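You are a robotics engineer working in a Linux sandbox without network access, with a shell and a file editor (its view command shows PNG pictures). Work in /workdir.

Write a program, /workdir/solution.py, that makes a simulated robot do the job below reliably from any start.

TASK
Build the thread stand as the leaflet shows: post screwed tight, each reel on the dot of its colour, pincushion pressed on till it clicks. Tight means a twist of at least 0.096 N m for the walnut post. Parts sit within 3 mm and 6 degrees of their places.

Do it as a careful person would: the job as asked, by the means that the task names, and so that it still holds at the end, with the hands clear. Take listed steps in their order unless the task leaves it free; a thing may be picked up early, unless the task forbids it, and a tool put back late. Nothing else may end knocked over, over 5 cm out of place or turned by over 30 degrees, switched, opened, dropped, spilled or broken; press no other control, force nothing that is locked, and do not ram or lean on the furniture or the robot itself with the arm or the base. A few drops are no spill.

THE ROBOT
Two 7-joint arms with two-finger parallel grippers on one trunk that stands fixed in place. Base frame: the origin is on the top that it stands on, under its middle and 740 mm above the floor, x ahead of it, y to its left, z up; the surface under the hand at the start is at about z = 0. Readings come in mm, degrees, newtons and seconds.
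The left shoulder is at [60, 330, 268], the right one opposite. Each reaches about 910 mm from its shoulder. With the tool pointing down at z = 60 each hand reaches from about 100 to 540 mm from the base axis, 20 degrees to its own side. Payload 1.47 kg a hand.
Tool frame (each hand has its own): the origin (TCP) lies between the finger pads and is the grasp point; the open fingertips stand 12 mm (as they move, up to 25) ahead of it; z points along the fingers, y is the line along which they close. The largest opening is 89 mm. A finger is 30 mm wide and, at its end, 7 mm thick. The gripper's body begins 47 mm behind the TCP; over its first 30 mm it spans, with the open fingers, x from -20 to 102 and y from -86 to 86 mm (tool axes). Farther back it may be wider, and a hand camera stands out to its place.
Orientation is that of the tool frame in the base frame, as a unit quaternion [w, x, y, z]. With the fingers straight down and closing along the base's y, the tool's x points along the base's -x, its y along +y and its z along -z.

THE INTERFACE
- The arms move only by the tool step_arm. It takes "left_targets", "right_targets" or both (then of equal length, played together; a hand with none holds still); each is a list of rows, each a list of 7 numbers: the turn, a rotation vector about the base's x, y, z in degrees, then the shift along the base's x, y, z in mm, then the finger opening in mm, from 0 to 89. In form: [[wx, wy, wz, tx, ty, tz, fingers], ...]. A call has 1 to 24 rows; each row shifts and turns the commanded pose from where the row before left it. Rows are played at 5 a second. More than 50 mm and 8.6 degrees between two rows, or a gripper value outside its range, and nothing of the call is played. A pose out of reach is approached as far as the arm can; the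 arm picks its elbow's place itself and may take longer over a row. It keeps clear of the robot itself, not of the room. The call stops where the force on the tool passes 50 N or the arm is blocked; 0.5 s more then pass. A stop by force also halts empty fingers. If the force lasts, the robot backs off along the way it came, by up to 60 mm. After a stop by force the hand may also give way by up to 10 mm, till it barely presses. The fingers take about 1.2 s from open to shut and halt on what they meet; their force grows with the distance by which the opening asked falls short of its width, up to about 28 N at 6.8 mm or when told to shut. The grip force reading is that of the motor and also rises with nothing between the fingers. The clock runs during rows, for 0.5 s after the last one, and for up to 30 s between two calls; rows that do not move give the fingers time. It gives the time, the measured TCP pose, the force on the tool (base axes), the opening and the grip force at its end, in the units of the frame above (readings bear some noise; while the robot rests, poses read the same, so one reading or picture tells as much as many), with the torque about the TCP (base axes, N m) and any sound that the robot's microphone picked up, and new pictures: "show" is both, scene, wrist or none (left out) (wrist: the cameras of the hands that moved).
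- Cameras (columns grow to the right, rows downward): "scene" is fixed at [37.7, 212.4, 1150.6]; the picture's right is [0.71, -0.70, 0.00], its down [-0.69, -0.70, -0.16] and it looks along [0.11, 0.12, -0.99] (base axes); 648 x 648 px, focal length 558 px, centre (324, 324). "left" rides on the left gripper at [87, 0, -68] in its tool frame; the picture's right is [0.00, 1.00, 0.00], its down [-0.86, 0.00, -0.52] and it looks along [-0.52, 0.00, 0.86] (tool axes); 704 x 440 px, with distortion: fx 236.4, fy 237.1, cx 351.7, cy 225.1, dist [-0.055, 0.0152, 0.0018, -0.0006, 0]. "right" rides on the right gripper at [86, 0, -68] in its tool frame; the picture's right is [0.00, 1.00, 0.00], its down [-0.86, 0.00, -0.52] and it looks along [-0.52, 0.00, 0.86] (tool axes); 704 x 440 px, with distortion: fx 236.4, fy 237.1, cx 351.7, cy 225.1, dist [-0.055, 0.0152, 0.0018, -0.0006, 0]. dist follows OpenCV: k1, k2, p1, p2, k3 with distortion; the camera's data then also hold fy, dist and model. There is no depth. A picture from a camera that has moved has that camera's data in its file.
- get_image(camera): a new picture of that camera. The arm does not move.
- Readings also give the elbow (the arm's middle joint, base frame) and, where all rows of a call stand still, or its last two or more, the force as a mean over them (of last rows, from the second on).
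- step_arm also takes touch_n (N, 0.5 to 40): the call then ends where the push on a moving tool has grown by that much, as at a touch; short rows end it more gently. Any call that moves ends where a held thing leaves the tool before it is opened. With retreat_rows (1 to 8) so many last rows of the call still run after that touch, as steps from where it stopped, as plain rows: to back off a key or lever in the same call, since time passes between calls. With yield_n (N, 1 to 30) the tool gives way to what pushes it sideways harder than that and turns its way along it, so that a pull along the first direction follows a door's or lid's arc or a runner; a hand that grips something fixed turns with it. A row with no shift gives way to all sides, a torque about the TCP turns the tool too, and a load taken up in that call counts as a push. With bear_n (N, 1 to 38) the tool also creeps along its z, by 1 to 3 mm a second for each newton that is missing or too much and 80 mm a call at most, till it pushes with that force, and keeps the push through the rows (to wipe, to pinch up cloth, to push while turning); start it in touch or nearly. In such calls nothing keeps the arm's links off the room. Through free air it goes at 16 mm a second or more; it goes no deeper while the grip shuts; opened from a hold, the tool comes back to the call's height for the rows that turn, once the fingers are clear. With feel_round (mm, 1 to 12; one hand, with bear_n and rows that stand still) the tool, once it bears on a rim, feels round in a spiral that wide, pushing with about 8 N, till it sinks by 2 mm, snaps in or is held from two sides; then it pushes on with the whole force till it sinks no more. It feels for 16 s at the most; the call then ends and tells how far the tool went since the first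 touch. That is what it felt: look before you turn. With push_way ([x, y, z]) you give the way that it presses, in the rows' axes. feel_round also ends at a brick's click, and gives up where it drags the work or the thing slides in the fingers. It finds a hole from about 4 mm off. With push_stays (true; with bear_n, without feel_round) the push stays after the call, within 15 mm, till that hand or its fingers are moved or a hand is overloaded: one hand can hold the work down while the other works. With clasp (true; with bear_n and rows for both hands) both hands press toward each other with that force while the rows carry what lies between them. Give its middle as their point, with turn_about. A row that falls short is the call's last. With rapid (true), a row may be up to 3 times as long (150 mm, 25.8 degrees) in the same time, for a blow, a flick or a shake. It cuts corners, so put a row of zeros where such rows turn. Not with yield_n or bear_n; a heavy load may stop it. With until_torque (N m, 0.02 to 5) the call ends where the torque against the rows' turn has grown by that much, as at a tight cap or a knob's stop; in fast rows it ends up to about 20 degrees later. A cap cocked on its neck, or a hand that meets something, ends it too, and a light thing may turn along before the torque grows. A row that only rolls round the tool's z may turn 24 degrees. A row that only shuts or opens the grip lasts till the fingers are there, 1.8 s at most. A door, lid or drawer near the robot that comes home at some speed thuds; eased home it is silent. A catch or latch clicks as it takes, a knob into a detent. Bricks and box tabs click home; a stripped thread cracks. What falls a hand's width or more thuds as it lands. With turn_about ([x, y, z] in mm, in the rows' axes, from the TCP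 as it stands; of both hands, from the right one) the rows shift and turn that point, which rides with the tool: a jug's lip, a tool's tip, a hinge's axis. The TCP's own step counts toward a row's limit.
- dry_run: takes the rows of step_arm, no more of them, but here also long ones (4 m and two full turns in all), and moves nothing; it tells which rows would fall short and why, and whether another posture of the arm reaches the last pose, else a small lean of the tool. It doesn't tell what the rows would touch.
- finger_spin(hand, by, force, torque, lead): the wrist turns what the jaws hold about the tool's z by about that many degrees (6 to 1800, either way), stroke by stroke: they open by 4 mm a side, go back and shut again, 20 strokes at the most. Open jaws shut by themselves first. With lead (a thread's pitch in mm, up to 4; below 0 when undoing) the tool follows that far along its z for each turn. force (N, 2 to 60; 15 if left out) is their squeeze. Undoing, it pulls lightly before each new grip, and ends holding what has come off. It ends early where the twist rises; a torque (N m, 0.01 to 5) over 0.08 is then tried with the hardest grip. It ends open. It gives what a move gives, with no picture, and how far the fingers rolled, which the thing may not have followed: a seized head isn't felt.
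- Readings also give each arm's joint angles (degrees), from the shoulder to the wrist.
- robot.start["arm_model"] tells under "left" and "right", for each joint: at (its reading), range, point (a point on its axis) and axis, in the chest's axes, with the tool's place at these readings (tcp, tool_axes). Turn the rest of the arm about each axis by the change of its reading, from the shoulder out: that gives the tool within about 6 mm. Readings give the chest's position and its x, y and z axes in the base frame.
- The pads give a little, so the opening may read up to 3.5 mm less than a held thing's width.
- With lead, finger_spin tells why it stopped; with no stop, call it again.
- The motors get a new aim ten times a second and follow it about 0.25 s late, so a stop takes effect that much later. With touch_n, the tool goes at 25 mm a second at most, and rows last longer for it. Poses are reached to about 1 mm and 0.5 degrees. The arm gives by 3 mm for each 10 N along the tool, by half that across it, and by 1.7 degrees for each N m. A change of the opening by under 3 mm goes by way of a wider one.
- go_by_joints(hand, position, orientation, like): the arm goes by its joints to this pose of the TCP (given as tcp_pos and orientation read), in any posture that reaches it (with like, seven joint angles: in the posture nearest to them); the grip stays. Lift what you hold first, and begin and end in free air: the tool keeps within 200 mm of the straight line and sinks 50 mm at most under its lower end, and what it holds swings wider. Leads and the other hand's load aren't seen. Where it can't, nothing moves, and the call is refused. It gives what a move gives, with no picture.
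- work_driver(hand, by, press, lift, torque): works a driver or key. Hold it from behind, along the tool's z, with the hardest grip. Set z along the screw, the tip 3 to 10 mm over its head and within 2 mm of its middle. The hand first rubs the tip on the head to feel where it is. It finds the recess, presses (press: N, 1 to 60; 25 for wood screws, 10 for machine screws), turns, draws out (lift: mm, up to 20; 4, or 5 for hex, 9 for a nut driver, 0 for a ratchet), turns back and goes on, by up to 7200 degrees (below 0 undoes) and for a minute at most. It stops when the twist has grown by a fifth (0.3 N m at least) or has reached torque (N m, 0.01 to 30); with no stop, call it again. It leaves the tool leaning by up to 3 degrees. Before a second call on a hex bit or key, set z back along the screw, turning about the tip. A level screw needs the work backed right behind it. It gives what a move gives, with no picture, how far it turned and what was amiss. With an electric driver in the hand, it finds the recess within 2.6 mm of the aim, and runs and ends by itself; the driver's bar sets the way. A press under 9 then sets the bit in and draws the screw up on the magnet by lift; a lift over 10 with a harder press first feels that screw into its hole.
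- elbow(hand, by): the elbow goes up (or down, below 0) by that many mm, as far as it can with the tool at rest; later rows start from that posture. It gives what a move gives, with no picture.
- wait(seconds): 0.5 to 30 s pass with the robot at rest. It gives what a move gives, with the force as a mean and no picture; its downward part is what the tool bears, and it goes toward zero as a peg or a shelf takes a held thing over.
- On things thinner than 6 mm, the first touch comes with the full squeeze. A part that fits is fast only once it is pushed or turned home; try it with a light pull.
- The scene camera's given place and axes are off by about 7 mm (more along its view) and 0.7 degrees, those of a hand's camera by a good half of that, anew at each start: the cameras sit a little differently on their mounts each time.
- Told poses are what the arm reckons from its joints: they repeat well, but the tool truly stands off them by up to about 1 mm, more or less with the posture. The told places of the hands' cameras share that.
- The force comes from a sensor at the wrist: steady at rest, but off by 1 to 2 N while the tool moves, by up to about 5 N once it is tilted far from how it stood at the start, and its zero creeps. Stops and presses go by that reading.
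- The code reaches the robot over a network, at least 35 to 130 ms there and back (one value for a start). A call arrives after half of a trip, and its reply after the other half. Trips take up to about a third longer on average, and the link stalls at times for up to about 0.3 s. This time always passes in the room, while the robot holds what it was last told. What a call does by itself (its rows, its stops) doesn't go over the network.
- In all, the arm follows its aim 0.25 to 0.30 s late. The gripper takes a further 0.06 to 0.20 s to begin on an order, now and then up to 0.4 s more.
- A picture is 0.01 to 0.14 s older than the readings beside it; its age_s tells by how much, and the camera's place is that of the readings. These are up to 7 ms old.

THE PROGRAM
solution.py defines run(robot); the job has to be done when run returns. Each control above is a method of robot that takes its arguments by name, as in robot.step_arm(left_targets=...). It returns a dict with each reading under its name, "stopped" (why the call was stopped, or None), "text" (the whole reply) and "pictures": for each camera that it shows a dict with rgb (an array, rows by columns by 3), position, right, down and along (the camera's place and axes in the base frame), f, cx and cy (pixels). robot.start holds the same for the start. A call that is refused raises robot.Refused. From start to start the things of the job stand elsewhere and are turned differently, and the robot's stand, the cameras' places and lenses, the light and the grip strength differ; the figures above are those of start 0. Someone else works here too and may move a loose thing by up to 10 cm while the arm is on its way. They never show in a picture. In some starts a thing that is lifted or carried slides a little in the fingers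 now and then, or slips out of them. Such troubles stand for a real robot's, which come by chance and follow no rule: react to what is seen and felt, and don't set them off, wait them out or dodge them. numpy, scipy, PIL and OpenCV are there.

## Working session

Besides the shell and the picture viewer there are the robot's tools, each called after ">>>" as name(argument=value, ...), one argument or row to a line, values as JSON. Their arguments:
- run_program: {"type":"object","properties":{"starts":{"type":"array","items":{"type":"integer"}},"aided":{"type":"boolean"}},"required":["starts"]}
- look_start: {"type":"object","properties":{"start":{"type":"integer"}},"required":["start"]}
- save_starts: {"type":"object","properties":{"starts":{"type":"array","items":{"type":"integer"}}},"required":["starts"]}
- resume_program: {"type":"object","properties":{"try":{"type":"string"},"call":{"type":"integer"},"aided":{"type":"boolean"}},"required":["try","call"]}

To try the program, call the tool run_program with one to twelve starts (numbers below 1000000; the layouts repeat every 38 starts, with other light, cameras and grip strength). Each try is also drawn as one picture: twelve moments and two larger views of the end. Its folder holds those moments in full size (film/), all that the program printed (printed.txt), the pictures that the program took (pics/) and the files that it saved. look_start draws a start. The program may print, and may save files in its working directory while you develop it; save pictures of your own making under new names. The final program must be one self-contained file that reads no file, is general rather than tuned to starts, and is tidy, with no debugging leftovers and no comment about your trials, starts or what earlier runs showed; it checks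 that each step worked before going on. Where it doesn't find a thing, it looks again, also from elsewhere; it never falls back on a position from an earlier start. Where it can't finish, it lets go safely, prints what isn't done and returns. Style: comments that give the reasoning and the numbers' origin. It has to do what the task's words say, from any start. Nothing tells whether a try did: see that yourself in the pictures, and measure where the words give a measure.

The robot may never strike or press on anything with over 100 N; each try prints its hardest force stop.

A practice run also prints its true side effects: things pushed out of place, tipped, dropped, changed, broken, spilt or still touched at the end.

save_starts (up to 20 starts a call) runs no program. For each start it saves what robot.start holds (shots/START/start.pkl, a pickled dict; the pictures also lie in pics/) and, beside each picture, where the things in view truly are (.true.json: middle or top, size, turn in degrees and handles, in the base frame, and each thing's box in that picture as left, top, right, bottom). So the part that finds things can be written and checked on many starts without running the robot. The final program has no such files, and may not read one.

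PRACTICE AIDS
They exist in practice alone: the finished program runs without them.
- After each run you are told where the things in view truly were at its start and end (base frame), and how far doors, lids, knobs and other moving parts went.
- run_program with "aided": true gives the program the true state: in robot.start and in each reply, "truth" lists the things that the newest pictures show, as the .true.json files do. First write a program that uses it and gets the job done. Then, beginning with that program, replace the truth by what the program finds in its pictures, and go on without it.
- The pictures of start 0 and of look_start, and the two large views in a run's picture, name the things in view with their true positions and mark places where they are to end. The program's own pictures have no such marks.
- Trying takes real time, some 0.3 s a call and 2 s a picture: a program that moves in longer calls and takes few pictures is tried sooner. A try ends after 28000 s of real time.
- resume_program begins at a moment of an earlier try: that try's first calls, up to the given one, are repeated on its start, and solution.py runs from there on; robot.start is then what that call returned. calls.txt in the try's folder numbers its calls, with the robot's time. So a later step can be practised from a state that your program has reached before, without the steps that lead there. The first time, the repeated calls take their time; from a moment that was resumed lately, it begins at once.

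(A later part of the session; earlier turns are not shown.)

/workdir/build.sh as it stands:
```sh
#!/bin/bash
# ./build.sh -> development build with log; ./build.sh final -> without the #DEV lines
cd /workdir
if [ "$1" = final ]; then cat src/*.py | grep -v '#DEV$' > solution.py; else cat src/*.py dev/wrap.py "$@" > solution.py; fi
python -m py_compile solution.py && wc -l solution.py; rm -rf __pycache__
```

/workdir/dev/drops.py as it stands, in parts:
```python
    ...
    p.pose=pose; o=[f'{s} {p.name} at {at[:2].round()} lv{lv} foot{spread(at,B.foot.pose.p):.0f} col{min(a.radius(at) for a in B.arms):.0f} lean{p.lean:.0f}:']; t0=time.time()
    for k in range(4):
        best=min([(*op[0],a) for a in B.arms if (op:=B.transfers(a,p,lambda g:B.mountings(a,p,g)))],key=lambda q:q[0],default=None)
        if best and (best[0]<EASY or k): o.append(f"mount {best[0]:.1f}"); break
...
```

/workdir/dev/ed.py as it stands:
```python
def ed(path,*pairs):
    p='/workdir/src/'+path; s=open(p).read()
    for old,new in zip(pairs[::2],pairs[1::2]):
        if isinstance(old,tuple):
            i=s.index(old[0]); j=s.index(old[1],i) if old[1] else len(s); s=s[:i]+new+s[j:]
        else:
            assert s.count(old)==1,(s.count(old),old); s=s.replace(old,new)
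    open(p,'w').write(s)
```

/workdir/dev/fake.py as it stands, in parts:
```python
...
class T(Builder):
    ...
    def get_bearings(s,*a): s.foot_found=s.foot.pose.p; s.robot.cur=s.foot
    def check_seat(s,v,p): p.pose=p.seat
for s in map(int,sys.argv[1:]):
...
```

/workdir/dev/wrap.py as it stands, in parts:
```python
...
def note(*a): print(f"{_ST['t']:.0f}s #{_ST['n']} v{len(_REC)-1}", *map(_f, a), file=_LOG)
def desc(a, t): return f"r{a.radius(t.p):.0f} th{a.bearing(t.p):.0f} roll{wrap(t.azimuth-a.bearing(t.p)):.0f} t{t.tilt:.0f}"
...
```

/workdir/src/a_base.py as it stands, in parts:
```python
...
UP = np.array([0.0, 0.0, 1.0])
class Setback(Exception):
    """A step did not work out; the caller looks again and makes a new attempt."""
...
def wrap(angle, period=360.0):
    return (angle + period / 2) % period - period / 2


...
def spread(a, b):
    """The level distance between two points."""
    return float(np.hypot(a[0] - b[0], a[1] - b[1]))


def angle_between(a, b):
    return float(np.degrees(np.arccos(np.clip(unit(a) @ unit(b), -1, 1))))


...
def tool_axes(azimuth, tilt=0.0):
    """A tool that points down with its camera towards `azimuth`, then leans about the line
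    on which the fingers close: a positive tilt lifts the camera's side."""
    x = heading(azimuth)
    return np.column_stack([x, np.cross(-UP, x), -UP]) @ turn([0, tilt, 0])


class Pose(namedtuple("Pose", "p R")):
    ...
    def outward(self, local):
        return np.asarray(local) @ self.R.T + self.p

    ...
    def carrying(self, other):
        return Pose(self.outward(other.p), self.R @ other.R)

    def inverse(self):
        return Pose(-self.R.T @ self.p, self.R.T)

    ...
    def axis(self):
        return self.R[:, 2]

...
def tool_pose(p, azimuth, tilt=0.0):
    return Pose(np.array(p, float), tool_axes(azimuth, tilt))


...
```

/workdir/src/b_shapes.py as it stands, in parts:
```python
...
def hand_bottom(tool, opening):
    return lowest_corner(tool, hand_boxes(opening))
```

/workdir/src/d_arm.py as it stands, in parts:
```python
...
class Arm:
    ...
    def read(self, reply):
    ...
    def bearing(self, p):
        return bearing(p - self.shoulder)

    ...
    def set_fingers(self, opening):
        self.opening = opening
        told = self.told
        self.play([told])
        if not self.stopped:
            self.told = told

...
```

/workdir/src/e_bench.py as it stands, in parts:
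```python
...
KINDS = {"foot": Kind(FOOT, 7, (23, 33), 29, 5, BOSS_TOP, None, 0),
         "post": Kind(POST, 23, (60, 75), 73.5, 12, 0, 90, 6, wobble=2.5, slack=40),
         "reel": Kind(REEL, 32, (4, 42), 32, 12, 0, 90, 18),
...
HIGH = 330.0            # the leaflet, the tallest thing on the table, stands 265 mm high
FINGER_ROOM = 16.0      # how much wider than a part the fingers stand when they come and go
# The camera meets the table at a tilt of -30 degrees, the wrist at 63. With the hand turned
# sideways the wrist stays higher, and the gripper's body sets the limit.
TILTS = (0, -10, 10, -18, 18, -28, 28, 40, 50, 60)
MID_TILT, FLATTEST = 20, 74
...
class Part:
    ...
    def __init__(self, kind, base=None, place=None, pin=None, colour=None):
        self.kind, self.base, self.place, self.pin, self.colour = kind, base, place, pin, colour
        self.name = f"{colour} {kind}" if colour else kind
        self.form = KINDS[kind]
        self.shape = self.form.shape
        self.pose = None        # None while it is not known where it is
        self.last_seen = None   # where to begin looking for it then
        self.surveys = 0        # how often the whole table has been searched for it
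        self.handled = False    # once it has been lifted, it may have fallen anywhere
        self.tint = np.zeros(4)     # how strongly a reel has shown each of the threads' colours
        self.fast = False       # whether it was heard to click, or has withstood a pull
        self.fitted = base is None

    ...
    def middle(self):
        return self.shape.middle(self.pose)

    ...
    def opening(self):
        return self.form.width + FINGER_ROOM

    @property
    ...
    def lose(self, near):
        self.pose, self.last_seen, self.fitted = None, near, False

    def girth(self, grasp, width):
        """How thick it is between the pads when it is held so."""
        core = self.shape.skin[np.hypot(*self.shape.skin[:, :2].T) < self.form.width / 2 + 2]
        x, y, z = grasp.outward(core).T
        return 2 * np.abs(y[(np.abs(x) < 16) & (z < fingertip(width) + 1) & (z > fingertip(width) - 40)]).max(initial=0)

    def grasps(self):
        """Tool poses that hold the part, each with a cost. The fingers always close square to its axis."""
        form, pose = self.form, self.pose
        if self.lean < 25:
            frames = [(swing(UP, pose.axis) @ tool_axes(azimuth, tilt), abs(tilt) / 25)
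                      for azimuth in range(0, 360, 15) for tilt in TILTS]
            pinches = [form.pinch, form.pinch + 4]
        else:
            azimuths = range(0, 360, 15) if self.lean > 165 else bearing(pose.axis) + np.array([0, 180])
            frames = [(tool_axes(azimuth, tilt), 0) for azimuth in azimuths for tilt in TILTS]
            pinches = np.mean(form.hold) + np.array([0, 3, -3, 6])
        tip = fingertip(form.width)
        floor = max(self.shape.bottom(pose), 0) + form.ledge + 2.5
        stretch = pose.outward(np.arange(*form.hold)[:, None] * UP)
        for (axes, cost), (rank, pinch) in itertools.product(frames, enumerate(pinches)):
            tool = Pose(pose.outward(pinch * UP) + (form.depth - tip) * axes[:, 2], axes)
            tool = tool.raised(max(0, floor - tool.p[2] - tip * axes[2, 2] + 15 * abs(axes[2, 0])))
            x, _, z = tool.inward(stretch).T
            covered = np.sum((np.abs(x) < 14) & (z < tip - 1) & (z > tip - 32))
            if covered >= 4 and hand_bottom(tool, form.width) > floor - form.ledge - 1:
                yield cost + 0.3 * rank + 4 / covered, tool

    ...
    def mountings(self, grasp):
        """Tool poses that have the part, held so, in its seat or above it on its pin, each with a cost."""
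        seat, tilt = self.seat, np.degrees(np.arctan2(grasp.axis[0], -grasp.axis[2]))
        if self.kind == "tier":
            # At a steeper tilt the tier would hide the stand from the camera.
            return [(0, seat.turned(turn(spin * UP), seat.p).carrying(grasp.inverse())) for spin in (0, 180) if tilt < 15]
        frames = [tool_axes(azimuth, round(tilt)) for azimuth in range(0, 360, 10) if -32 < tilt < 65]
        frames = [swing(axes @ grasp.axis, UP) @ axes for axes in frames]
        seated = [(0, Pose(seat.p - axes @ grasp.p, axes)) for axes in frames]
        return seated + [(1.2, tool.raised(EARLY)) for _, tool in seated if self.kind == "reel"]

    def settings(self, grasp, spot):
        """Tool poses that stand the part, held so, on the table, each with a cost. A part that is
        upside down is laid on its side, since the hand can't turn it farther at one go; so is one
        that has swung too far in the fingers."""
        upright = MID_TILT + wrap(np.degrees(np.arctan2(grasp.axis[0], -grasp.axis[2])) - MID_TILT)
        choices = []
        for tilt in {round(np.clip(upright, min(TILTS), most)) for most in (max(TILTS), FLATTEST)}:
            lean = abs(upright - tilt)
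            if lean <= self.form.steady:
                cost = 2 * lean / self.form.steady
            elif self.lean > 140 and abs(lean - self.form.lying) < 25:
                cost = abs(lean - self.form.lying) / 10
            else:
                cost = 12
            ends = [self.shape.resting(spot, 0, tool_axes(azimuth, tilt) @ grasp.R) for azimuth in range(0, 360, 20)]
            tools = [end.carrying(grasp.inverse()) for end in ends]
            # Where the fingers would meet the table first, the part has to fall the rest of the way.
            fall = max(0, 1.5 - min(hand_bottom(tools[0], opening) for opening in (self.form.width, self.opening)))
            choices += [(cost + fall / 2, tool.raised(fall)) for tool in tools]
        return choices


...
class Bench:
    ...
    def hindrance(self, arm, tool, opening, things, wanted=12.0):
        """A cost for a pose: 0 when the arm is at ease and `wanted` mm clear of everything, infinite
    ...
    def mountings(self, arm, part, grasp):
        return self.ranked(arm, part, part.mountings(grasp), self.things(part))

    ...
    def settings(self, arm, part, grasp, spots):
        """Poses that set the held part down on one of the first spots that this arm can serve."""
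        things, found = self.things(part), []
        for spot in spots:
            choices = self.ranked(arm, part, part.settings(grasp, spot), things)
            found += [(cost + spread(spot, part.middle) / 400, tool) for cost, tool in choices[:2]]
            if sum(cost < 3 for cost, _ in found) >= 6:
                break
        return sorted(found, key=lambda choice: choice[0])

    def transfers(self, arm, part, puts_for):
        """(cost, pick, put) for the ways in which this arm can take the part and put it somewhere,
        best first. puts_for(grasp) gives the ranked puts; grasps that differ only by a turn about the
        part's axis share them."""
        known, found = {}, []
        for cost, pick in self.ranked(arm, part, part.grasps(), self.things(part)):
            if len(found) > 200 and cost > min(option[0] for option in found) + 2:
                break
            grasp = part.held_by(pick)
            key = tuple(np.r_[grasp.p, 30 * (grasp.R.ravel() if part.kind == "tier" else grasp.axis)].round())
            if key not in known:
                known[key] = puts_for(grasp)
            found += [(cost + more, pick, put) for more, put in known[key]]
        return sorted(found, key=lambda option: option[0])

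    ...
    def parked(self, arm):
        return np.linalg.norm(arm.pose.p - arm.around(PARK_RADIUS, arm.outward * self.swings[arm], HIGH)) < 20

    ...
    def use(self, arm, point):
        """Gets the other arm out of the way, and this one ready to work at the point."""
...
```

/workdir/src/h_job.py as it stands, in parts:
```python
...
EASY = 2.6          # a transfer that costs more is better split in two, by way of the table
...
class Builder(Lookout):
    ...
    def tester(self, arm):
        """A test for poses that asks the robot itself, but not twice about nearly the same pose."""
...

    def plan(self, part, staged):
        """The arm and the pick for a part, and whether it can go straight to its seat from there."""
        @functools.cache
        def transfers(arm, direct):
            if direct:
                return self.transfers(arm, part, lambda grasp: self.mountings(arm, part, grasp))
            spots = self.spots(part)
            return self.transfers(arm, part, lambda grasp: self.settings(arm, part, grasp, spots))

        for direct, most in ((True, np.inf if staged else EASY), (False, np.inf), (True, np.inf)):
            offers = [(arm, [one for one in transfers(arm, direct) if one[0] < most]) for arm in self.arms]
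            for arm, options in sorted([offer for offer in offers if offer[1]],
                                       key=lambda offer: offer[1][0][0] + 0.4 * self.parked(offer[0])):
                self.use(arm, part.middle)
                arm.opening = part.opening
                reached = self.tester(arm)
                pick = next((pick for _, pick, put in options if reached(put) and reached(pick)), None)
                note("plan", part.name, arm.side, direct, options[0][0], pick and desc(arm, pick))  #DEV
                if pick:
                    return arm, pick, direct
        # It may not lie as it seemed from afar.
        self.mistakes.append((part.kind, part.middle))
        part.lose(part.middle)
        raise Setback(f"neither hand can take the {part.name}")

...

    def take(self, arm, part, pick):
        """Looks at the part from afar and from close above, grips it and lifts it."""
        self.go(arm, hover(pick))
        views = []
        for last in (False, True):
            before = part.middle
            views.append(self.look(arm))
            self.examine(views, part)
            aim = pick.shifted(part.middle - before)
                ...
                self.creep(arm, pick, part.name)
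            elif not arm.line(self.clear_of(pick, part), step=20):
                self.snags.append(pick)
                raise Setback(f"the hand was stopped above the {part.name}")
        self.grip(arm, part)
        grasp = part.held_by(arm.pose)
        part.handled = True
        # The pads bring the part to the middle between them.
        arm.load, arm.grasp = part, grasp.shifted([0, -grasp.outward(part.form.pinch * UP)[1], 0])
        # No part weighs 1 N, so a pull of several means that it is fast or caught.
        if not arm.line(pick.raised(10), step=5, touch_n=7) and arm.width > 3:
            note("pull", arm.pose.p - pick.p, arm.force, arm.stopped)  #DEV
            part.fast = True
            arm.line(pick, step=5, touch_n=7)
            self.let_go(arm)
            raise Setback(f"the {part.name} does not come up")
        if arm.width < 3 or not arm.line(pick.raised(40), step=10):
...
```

```bash
cd /workdir/dev; python - <<'E'
from ed import ed
ed('e_bench.py',
 '''FINGER_ROOM = 16.0      # how much wider than a part the fingers stand when they come and go
''','''FINGER_ROOM = 16.0      # how much wider than a part the fingers stand when they come and go
CORNERED_ROOMS = (9, 17, 24, 31)    # the same, where a part has rolled against something and is taken anyhow
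''',
 '''        self.handled = False ''','''        self.room = FINGER_ROOM
        self.handled = False ''',
 '''        return self.form.width + FINGER_ROOM
''','''        return self.form.width + self.room

    @property
    def cornered(self):
        return self.room != FINGER_ROOM
''',
 '''The fingers always close square to its axis."""''','''The fingers close square to its axis,
        unless it is cornered."""''',
 'if self.lean > 165 else','if self.lean > 165 or self.cornered else',
 '''            if covered >= 4 and hand_bottom(tool, form.width) > floor - form.ledge - 1:
                yield''','''            if self.cornered and self.girth(tool.inverse().carrying(pose), form.width) > self.opening - 6:
                continue
            if covered >= 4 and hand_bottom(tool, form.width) > floor - form.ledge - 1:
                yield''',
 '''        if self.kind == "tier":
            # At a steeper''','''        if abs(grasp.axis[1]) > 0.2:
            return []
        if self.kind == "tier":
            # At a steeper''',
 ('        """Tool poses that stand the part, held so','            if lean <= self.form.steady'),
 '''        """Tool poses that stand the part, held so, on the table, each with a cost. A part that is
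        upside down is laid on its side, since the hand can't turn it farther at one go; so is one
        that is held askew."""
        upright = MID_TILT + wrap(np.degrees(np.arctan2(grasp.axis[0], -grasp.axis[2])) - MID_TILT)
        tilts = {round(np.clip(upright, min(TILTS), most)) for most in (max(TILTS), FLATTEST)}
        choices = []
        for tilt in tilts if abs(grasp.axis[1]) < 0.2 else [0]:
            lean = angle_between(tool_axes(0, tilt) @ grasp.axis, UP)
''',
 ('        things, found = self.things(part), []','    def transfers('),
 '''        def sequel(tool):
            """A part that is left lying must lie so that the hand can stand it up next."""
            end = tool.carrying(grasp)
            if angle_between(end.axis, UP) < 40:
                return 0
            pick = tool_pose([*part.shape.middle(end)[:2], 32], round(bearing(end.axis)), -18)
            return min(self.hindrance(arm, pick, part.opening, things), 9)

        things, found = self.things(part), []
        for spot in spots:
            choices = part.settings(grasp, spot)
            ranked = self.ranked(arm, part, [(cost + sequel(tool), tool) for cost, tool in choices], things)
            found += [(cost + spread(spot, part.middle) / 400, tool) for cost, tool in ranked[:2]]
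            if sum(cost < min(choice[0] for choice in choices) + 2 for cost, _ in found) >= 6:
                break
        return sorted(found, key=lambda choice: choice[0])

''',
 'if len(found) > 200 and cost > min(option[0] for option in found) + 2:','if len(found) > 200 and cost > min(option[0] for option in found) + 2 or len(known) > 60:')
ed('h_job.py',
 ('    def plan(self','    def take('),
 '''    def choose(self, part, staged):
        """The arm and the pick for a part, and whether it can go straight to its seat from there."""
        @functools.cache
        def transfers(arm, direct):
            if direct:
                return self.transfers(arm, part, lambda grasp: self.mountings(arm, part, grasp))
            spots = self.spots(part)
            return self.transfers(arm, part, lambda grasp: self.settings(arm, part, grasp, spots))

        for direct, most in ((True, np.inf if staged else EASY), (False, np.inf), (True, np.inf)):
            offers = [(arm, [one for one in transfers(arm, direct) if one[0] < most]) for arm in self.arms]
            for arm, options in sorted([offer for offer in offers if offer[1]],
                                       key=lambda offer: offer[1][0][0] + 0.4 * self.parked(offer[0])):
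                self.use(arm, part.middle)
                arm.opening = part.opening
                reached = self.tester(arm)
                pick = next((pick for _, pick, put in options if reached(put) and reached(pick)), None)
                note("plan", part.name, arm.side, direct, part.room, options[0][0], pick and desc(arm, pick))  #DEV
                if pick:
                    return arm, pick, direct
        return None

    def plan(self, part, staged):
        for part.room in (FINGER_ROOM, *CORNERED_ROOMS):
            choice = self.choose(part, staged)
            if choice:
                return choice
        # It may not lie as it seemed from afar.
        self.mistakes.append((part.kind, part.middle))
        part.lose(part.middle)
        raise Setback(f"neither hand can take the {part.name}")

    def grip(self, arm, part):
        arm.set_fingers(0)
        width = arm.width
        note("grip", part.name, width, arm.force)  #DEV
        if not -5 < width - part.form.width < (part.room - 2 if part.cornered else 5):
            arm.set_fingers(part.opening)
            raise Setback(f"the fingers closed to {width:.0f} mm on the {part.name}")

''',
 'grasp.outward(part.form.pinch * UP)[1]','grasp.outward(np.mean(part.form.hold) * UP)[1]')
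s=open('drops.py').read()
s=s.replace("""    for k in range(4):
        best=min""","""    for k in range(5):
      for p.room in (FINGER_ROOM,*CORNERED_ROOMS):
        if any(B.ranked(a,p,p.grasps(),B.things(p)) for a in B.arms): break
      if p.cornered: o.append(f'room{p.room}')
      if 1:
        best=min""")
open('drops.py','w').write(s)
E
(timeout 520 python drops.py 1 thimble,reel 40 > /tmp/d1.txt 2>&1 & timeout 520 python drops.py 2 post,pincushion,thimble 36 > /tmp/d2.txt 2>&1; wait); grep -h "room\|FAIL\|LOOP\|Err\|stage 1[0-9]" /tmp/d1.txt /tmp/d2.txt; wc -l /tmp/d?.txt; awk '{print $NF}' /tmp/d?.txt | sort -n | tail -5
```

```text
14 green reel at [ 312. -305.] lv0 foot122 col253 lean90: room24 stage 12.8[t-10>t0 lean89 fall-0] mount 1.5 18s
6 thimble at [345. 176.] lv0 foot152 col324 lean98: stage 15.1[t18>t-28 lean52 fall0] stage 3.2[t-18>t60 lean20 fall0] mount 0.9 45s
0 thimble at [ 18. 240.] lv0 foot230 col99 lean98: room9 stage 14.9[t60>t0 lean41 fall0] stage 2.7[t60>t-28 lean10 fall-0] mount 0.9 18s
0 thimble at [210. 110.] lv0 foot96 col266 lean98: room9 stage 6.3[t50>t-28 lean21 fall2] mount 0.9 2s
22 thimble at [573.  26.] lv0 foot108 col596 lean98: room17 stage 13.0[t-10>t-0 lean97 fall0] stage 2.5[t60>t-28 lean10 fall0] mount 0.9 28s
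35 thimble at [ 634. -131.] lv8 foot163 col608 lean98: stage 14.1[t10>t-28 lean60 fall-0] stage 2.1[t60>t-28 lean10 fall0] mount 0.9 24s
35 blue reel at [454. -47.] lv16 foot39 col485 lean0: room24 mount 2.5 7s
14 thimble at [ 203. -200.] lv16 foot52 col194 lean98: room31 FAIL picks=[0, 0] 12s
0 thimble at [212. 312.] lv8 foot116 col153 lean98: stage 15.4[t-28>t-28 lean98 fall0] stage 2.9[t-10>t74 lean14 fall-0] mount 1.1 23s
35 yellow reel at [560. -55.] lv16 foot68 col571 lean90: room9 stage 3.1[t-18>t72 lean0 fall0] mount 0.6 8s
0 red reel at [338. 199.] lv0 foot93 col307 lean90: room24 stage 13.0[t10>t0 lean90 fall-0] mount 2.8 7s
0 green reel at [157. 292.] lv0 foot127 col104 lean90: room31 stage 15.6[t-18>t-0 lean79 fall0] mount 0.8 8s
35 post at [349.  66.] lv0 foot184 col392 lean90: stage 13.1[t10>t74 lean26 fall0] mount 8.6 25s
0 thimble at [331. 156.] lv0 foot96 col322 lean98: room17 stage 13.6[t-10>t0 lean100 fall0] stage 3.0[t-18>t60 lean20 fall0] mount 0.9 21s
6 thimble at [306. 131.] lv0 foot112 col316 lean98: stage 12.8[t-10>t-28 lean80 fall0] stage 3.4[t-18>t60 lean20 fall0] mount 0.9 38s
22 post at [564. -91.] lv0 foot89 col558 lean90: room31 stage 14.1[t50>t0 lean61 fall0] stage 2.3[t-10>t74 lean6 fall0] mount 0.3 18s
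14 thimble at [ 371. -217.] lv0 foot117 col331 lean98: stage 16.2[t-10>t-28 lean80 fall-0] stage 2.9[t-18>t60 lean20 fall0] mount 0.9 45s
0 post at [268. 179.] lv16 foot31 col256 lean90: room17 stage 14.2[t40>t0 lean124 fall0] mount 2.0 3s
  36 /tmp/d1.txt
  27 /tmp/d2.txt
  63 total
38s
44s
45s
45s
45s
```

```bash
cd /workdir/dev; sed -i 's/0, 90, 6, wobble=2.5/0, 90, 7, wobble=2.5/' ../src/e_bench.py; sed -i "s/def check_seat(s,v,p): p.pose=p.seat/def check_seat(s,v,p): p.pose=p.seat; p.fast=True/" fake.py; (timeout 500 python fake.py 5 2 > /tmp/f1.txt 2>&1 & timeout 500 python fake.py 28 35 > /tmp/f2.txt 2>&1; wait); cut -c1-110 /tmp/f1.txt /tmp/f2.txt | grep -v "^mount"; cd ..; ./build.sh
```

```text
5 374 []
drag left r596 roll77 t0 [39.5 14.4 0.0] 152.92
plan post right True 16.00 0.73 r310 roll72 t-10
plan green reel left True 16.00 0.59 r485 roll68 t-10
plan blue reel right True 16.00 0.59 r437 roll-46 t-10
plan red reel left True 16.00 0.64 r242 roll66 t-10
plan yellow reel left True 16.00 1.37 r434 roll61 t0
plan tier right True 16.00 1.61 r157 roll35 t-28
plan thimble left True 16.00 0.93 r350 roll60 t0
plan thimble left True 16.00 0.93 r497 roll92 t0
plan pincushion right True 16.00 0.29 r322 roll89 t0
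2 322 []
plan post right True 16.00 2.17 r839 roll-1 t40
plan green reel right True 16.00 0.59 r371 roll-40 t-10
plan blue reel right False 16.00 3.10 r322 roll6 t-28
set down blue reel r455 roll73 t62 [84.2 124.8 28.9]
plan blue reel right True 16.00 0.59 r460 roll-88 t-10
plan red reel right True 16.00 0.96 r377 roll-65 t-10
plan yellow reel right True 16.00 0.59 r451 roll-14 t-10
plan tier right True 16.00 0.33 r663 roll-23 t0
plan thimble left True 16.00 1.57 r532 roll-114 t-10
plan thimble left True 16.00 2.41 r528 roll150 t-10
plan pincushion right True 16.00 1.41 r776 roll-24 t28
28 293 []
plan post left True 16.00 0.33 r524 roll74 t0
plan green reel left True 16.00 0.59 r225 roll-8 t-10
plan blue reel left True 16.00 0.59 r307 roll24 t-10
plan red reel left True 16.00 2.30 r342 roll-43 t0
plan yellow reel left True 16.00 1.30 r136 roll-13 t-28
plan tier left True 16.00 0.33 r345 roll60 t0
plan thimble left True 16.00 1.57 r220 roll-25 t-10
plan thimble left True 16.00 0.93 r259 roll-100 t0
plan pincushion right True 16.00 1.91 r318 roll78 t-10
35 319 []
plan post right True 16.00 2.17 r839 roll-1 t40
plan green reel right True 16.00 0.59 r456 roll-84 t-10
plan blue reel right True 16.00 0.59 r435 roll-34 t-10
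plan red reel right True 16.00 0.99 r394 roll-58 t-10
plan yellow reel right True 16.00 0.59 r251 roll-65 t-10
plan tier right False 16.00 4.89 r823 roll6 t40
set down tier r543 roll-6 t40 [599.1 -270.0 38.2]
plan tier right True 16.00 0.31 r553 roll-6 t0
plan thimble right True 16.00 1.10 r310 roll-77 t0
plan thimble right False 16.00 1.77 r126 roll-11 t-28
set down thimble r150 roll36 t-28 [23.9 -184.9 31.6]
plan thimble left True 16.00 1.88 r519 roll-116 t-10
plan pincushion left True 16.00 0.29 r657 roll26 t0
1933 solution.py
```

>>> run_program(
  starts=[5,6,22,35,28,2],
  aided=true,
)

```text
start 5: the program ran to its end; ended at 1525 s after 1115 calls; force stops 0; side effects: none; picture: runs/012_start5/film.png
truly, at the start (base frame, mm): iron stand foot middle [195.0, -250.0, 33.0], turned -90.0 degrees; cotton reel middle [240.0, -119.0, 21.0], turned 57.0 degrees; cotton reel middle [54.0, 106.0, 21.0], turned 163.0 degrees; cotton reel middle [156.0, 109.0, 29.0], turned -15.0 degrees; cotton reel middle [273.0, -48.0, 21.0], turned 99.0 degrees; round tier middle [181.0, -420.0, 21.0], turned -90.0 degrees; steel thimble middle [235.0, 27.0, 11.0], turned 133.0 degrees; steel thimble middle [291.0, -110.0, 11.0], turned -9.0 degrees; pincushion middle [64.0, -652.0, 22.0], turned -164.0 degrees; thread stand leaflet middle [557.0, -214.0, 133.0], turned -89.0 degrees; gingham napkin middle [509.0, -647.0, 20.0], its own corners [[414.0, -595.0, 1.0], [452.0, -693.0, 1.0], [515.0, -772.0, 1.0], [627.0, -592.0, 2.0]], 23% lying open; tier board middle [181.0, -505.0, 10.0], turned -90.0 degrees; spool board middle [155.0, 30.0, 4.0], turned -90.0 degrees; lunch napkin middle [800.0, 10.0, 12.0], its own corners [[724.0, 87.0, 11.0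], [723.0, 80.0, 12.0], [729.0, 82.0, 13.0], [730.0, 83.0, 14.0]], 27% lying open; lunch napkin middle [800.0, -510.0, 12.0], its own corners [[724.0, -433.0, 11.0], [723.0, -440.0, 12.0], [729.0, -438.0, 13.0], [730.0, -437.0, 14.0]], 26% lying open
truly, at the end (base frame, mm): 
the left arm finds no way; trying again
the foot did not come along; trying again
the green reel is not seen in the hand; trying again
the green reel is not seen in the hand; trying again
the green reel is not seen in the hand; trying again
the green reel is not seen in the hand; trying again
the red reel is not seen in the hand; trying again
the red reel is not seen in the hand; trying again
the red reel is not held so that it can be put on; trying again
the red reel is not seen in the hand; trying again
the yellow reel is not held so that it can be put on; trying again
the yellow reel is not seen in the hand; trying again
the thimble is not seen in the hand; trying again
The thread stand is built.

start 6: the program ran to its end; ended at 760 s after 478 calls; force stops 0; side effects: none; picture: runs/012_start6/film.png
truly, at the start (base frame, mm): iron stand foot middle [195.0, 150.0, 33.0], turned -90.0 degrees; cotton reel middle [318.0, 532.0, 21.0], turned -42.0 degrees; cotton reel middle [340.0, 443.0, 21.0], turned -62.0 degrees; cotton reel middle [229.0, 269.0, 21.0], turned -19.0 degrees; cotton reel middle [321.0, 382.0, 21.0], turned 1.0 degrees; round tier middle [181.0, -20.0, 21.0], turned -90.0 degrees; steel thimble middle [230.0, 349.0, 11.0], turned -27.0 degrees; steel thimble middle [107.0, 507.0, 11.0], turned 74.0 degrees; walnut post middle [151.0, -225.0, 64.0], turned -90.0 degrees; pincushion middle [286.0, -279.0, 22.0], turned 20.0 degrees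; thread stand leaflet middle [558.0, 151.0, 133.0], turned -93.0 degrees; tier board middle [181.0, -105.0, 10.0], turned -90.0 degrees; gingham napkin middle [509.0, -247.0, 20.0], its own corners [[415.0, -195.0, 1.0], [452.0, -293.0, 1.0], [515.0, -372.0, 1.0], [627.0, -192.0, 2.0]], 23% lying open; spool board middle [155.0, 430.0, 4.0], turned -90.0 degrees
truly, at the end (base frame, mm): iron stand foot middle [196.0, 150.0, 33.0], turned -90.0 degrees; cotton reel middle [162.0, 184.0, 37.0], turned -163.0 degrees; cotton reel middle [162.0, 117.0, 37.0], turned 171.0 degrees; cotton reel middle [229.0, 116.0, 37.0], turned -95.0 degrees; cotton reel middle [229.0, 184.0, 37.0], turned -19.0 degrees; round tier middle [196.0, 150.0, 109.0], turned -90.0 degrees; steel thimble middle [195.0, 109.0, 114.0], turned -64.0 degrees; steel thimble middle [196.0, 191.0, 114.0], turned -56.0 degrees; pincushion middle [196.0, 150.0, 143.0], turned -10.0 degrees
The thread stand is built.

start 22: the program ran to its end; ended at 543 s after 331 calls; force stops 0; side effects: none; picture: runs/012_start22/film.png
truly, at the start (base frame, mm): iron stand foot middle [489.0, -43.0, 33.0], turned 0.0 degrees; cotton reel middle [304.0, -95.0, 29.0], turned 0.0 degrees; cotton reel middle [269.0, 62.0, 21.0], turned 114.0 degrees; cotton reel middle [146.0, -28.0, 21.0], turned -7.0 degrees; cotton reel middle [351.0, 33.0, 21.0], turned 154.0 degrees; round tier middle [670.0, -69.0, 21.0], turned 0.0 degrees; steel thimble middle [340.0, -31.0, 11.0], turned -95.0 degrees; steel thimble middle [242.0, 5.0, 11.0], turned 18.0 degrees; walnut post middle [875.0, -99.0, 64.0], turned 0.0 degrees; pincushion middle [619.0, 36.0, 22.0], turned -179.0 degrees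; thread stand leaflet middle [373.0, 308.0, 133.0], turned -2.0 degrees; spool board middle [220.0, -95.0, 4.0], turned 0.0 degrees
truly, at the end (base frame, mm): iron stand foot middle [488.0, -43.0, 33.0], turned 1.0 degrees; cotton reel middle [455.0, -77.0, 37.0], turned 0.0 degrees; cotton reel middle [523.0, -76.0, 37.0], turned 33.0 degrees; cotton reel middle [522.0, -9.0, 37.0], turned 12.0 degrees; cotton reel middle [454.0, -11.0, 37.0], turned -106.0 degrees; round tier middle [489.0, -44.0, 109.0], turned 1.0 degrees; steel thimble middle [530.0, -43.0, 114.0], turned 179.0 degrees; steel thimble middle [448.0, -44.0, 114.0], turned 37.0 degrees; walnut post middle [488.0, -43.0, 78.0], turned -4.0 degrees; pincushion middle [488.0, -43.0, 143.0], turned -179.0 degrees; thread stand leaflet middle [373.0, 308.0, 133.0], turned -2.0 degrees; lunch napkin middle [760.0, 550.0, 12.0], its own corners [[683.0, 474.0, 11.0], [690.0, 473.0, 12.0], [688.0, 479.0, 13.0], [687.0, 480.0, 14.0]], 26% lying open
The thread stand is built.

start 35: the program ran to its end; ended at 659 s after 458 calls; force stops 0; side effects: none; picture: runs/012_start35/film.png
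truly, at the start (base frame, mm): iron stand foot middle [492.0, -50.0, 33.0], turned 0.0 degrees; cotton reel middle [109.0, 123.0, 21.0], turned -8.0 degrees; cotton reel middle [342.0, -2.0, 21.0], turned -7.0 degrees; cotton reel middle [269.0, 3.0, 21.0], turned -69.0 degrees; cotton reel middle [163.0, -102.0, 29.0], turned -117.0 degrees; round tier middle [820.0, 12.0, 19.0], turned -89.0 degrees; steel thimble middle [132.0, -29.0, 11.0], turned 141.0 degrees; steel thimble middle [66.0, -212.0, 11.0], turned 80.0 degrees; walnut post middle [875.0, -99.0, 64.0], turned 0.0 degrees; pincushion middle [652.0, 45.0, 22.0], turned -13.0 degrees; thread stand leaflet middle [515.0, 312.0, 133.0], turned 1.0 degrees; spool board middle [220.0, -95.0, 4.0], turned 0.0 degrees; tier board middle [755.0, -69.0, 10.0], turned 0.0 degrees
truly, at the end (base frame, mm): iron stand foot middle [492.0, -50.0, 33.0], turned 0.0 degrees; cotton reel middle [458.0, -84.0, 37.0], turned -9.0 degrees; cotton reel middle [526.0, -84.0, 37.0], turned -101.0 degrees; cotton reel middle [526.0, -17.0, 37.0], turned -64.0 degrees; cotton reel middle [459.0, -16.0, 37.0], turned -16.0 degrees; round tier middle [491.0, -50.0, 109.0], turned 180.0 degrees; steel thimble middle [531.0, -51.0, 114.0], turned 119.0 degrees; steel thimble middle [-10.0, -190.0, 11.0], turned 146.0 degrees; walnut post middle [492.0, -50.0, 78.0], turned -12.0 degrees; pincushion middle [652.0, 45.0, 22.0], turned -13.0 degrees; spool board middle [220.0, -95.0, 4.0], turned 0.0 degrees
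the right arm finds no way up; trying again
the right arm finds no way up; trying again
the right arm finds no way up; trying again
the right arm finds no way up; trying again
the right arm finds no way up; trying again
the right arm finds no way up; trying again
the right arm finds no way up; trying again
the right arm finds no way up; trying again
the right arm finds no way up; trying again
the right arm finds no way up; trying again
the right arm finds no way up; trying again
the right arm finds no way up; trying again
Giving up: a step failed 12 times.
Not put on: thimble, pincushion.

start 28: the program ran to its end; ended at 766 s after 650 calls; force stops 0; side effects: none; picture: runs/012_start28/film.png
truly, at the start (base frame, mm): iron stand foot middle [277.0, 204.0, 33.0], turned -87.0 degrees; cotton reel middle [281.0, 360.0, 21.0], turned -159.0 degrees; cotton reel middle [345.0, 439.0, 21.0], turned -130.0 degrees; cotton reel middle [311.0, 563.0, 21.0], turned -31.0 degrees; cotton reel middle [90.0, 203.0, 21.0], turned -17.0 degrees; round tier middle [231.0, 30.0, 21.0], turned -90.0 degrees; steel thimble middle [20.0, 544.0, 11.0], turned -166.0 degrees; steel thimble middle [16.0, 585.0, 11.0], turned -142.0 degrees; pincushion middle [320.0, -151.0, 19.0], turned 25.0 degrees; gingham napkin middle [559.0, -197.0, 20.0], its own corners [[464.0, -145.0, 1.0], [502.0, -244.0, 1.0], [565.0, -322.0, 1.0], [677.0, -142.0, 2.0]], 23% lying open; thread stand leaflet middle [623.0, 301.0, 133.0], turned -90.0 degrees; spool board middle [205.0, 480.0, 4.0], turned -90.0 degrees; tier board middle [231.0, -55.0, 10.0], turned -90.0 degrees
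truly, at the end (base frame, mm): iron stand foot middle [277.0, 204.0, 33.0], turned -87.0 degrees; cotton reel middle [242.0, 236.0, 37.0], turned 176.0 degrees; cotton reel middle [246.0, 168.0, 37.0], turned 108.0 degrees; cotton reel middle [313.0, 172.0, 37.0], turned -101.0 degrees; round tier middle [278.0, 204.0, 109.0], turned -86.0 degrees; steel thimble middle [280.0, 162.0, 114.0], turned 0.0 degrees; steel thimble middle [16.0, 585.0, 11.0], turned -142.0 degrees; walnut post middle [277.0, 204.0, 78.0], turned -84.0 degrees; pincushion middle [320.0, -151.0, 19.0], turned 25.0 degrees
the thimble is not where it was seen; trying again
the thimble is not where it was seen; trying again
the left arm finds no way up; trying again
the left arm finds no way up; trying again
the left arm finds no way up; trying again
the left arm finds no way up; trying again
the left arm finds no way up; trying again
the left arm finds no way up; trying again
the left arm finds no way up; trying again
the left arm finds no way up; trying again
the left arm finds no way up; trying again
the left arm finds no way up; trying again
Giving up: a step failed 12 times.
Not put on: thimble, pincushion.

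start 2: the program ran to its end; ended at 749 s after 506 calls; force stops 0; side effects: none; picture: runs/012_start2/film.png
truly, at the start (base frame, mm): iron stand foot middle [500.0, -55.0, 33.0], turned 0.0 degrees; cotton reel middle [272.0, -27.0, 21.0], turned -91.0 degrees; cotton reel middle [130.0, -24.0, 15.0], turned -7.0 degrees; cotton reel middle [218.0, 11.0, 21.0], turned -2.0 degrees; cotton reel middle [495.0, -219.0, 21.0], turned 176.0 degrees; round tier middle [670.0, -69.0, 21.0], turned 0.0 degrees; steel thimble middle [4.0, -200.0, 11.0], turned 169.0 degrees; steel thimble middle [63.0, -201.0, 11.0], turned 58.0 degrees; walnut post middle [875.0, -99.0, 64.0], turned 0.0 degrees; pincushion middle [776.0, -16.0, 30.0], turned -88.0 degrees; thread stand leaflet middle [586.0, 305.0, 133.0], turned 3.0 degrees; spool board middle [220.0, -95.0, 4.0], turned 0.0 degrees; tier board middle [755.0, -69.0, 10.0], turned 0.0 degrees
truly, at the end (base frame, mm): iron stand foot middle [500.0, -55.0, 33.0], turned 0.0 degrees; cotton reel middle [465.0, -88.0, 37.0], turned 158.0 degrees; cotton reel middle [534.0, -88.0, 37.0], turned -5.0 degrees; cotton reel middle [533.0, -21.0, 37.0], turned -4.0 degrees; round tier middle [500.0, -55.0, 109.0], turned 0.0 degrees; steel thimble middle [459.0, -54.0, 114.0], turned -15.0 degrees; steel thimble middle [540.0, -55.0, 114.0], turned 17.0 degrees; pincushion middle [500.0, -55.0, 143.0], turned -87.0 degrees
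The thread stand is built.
```

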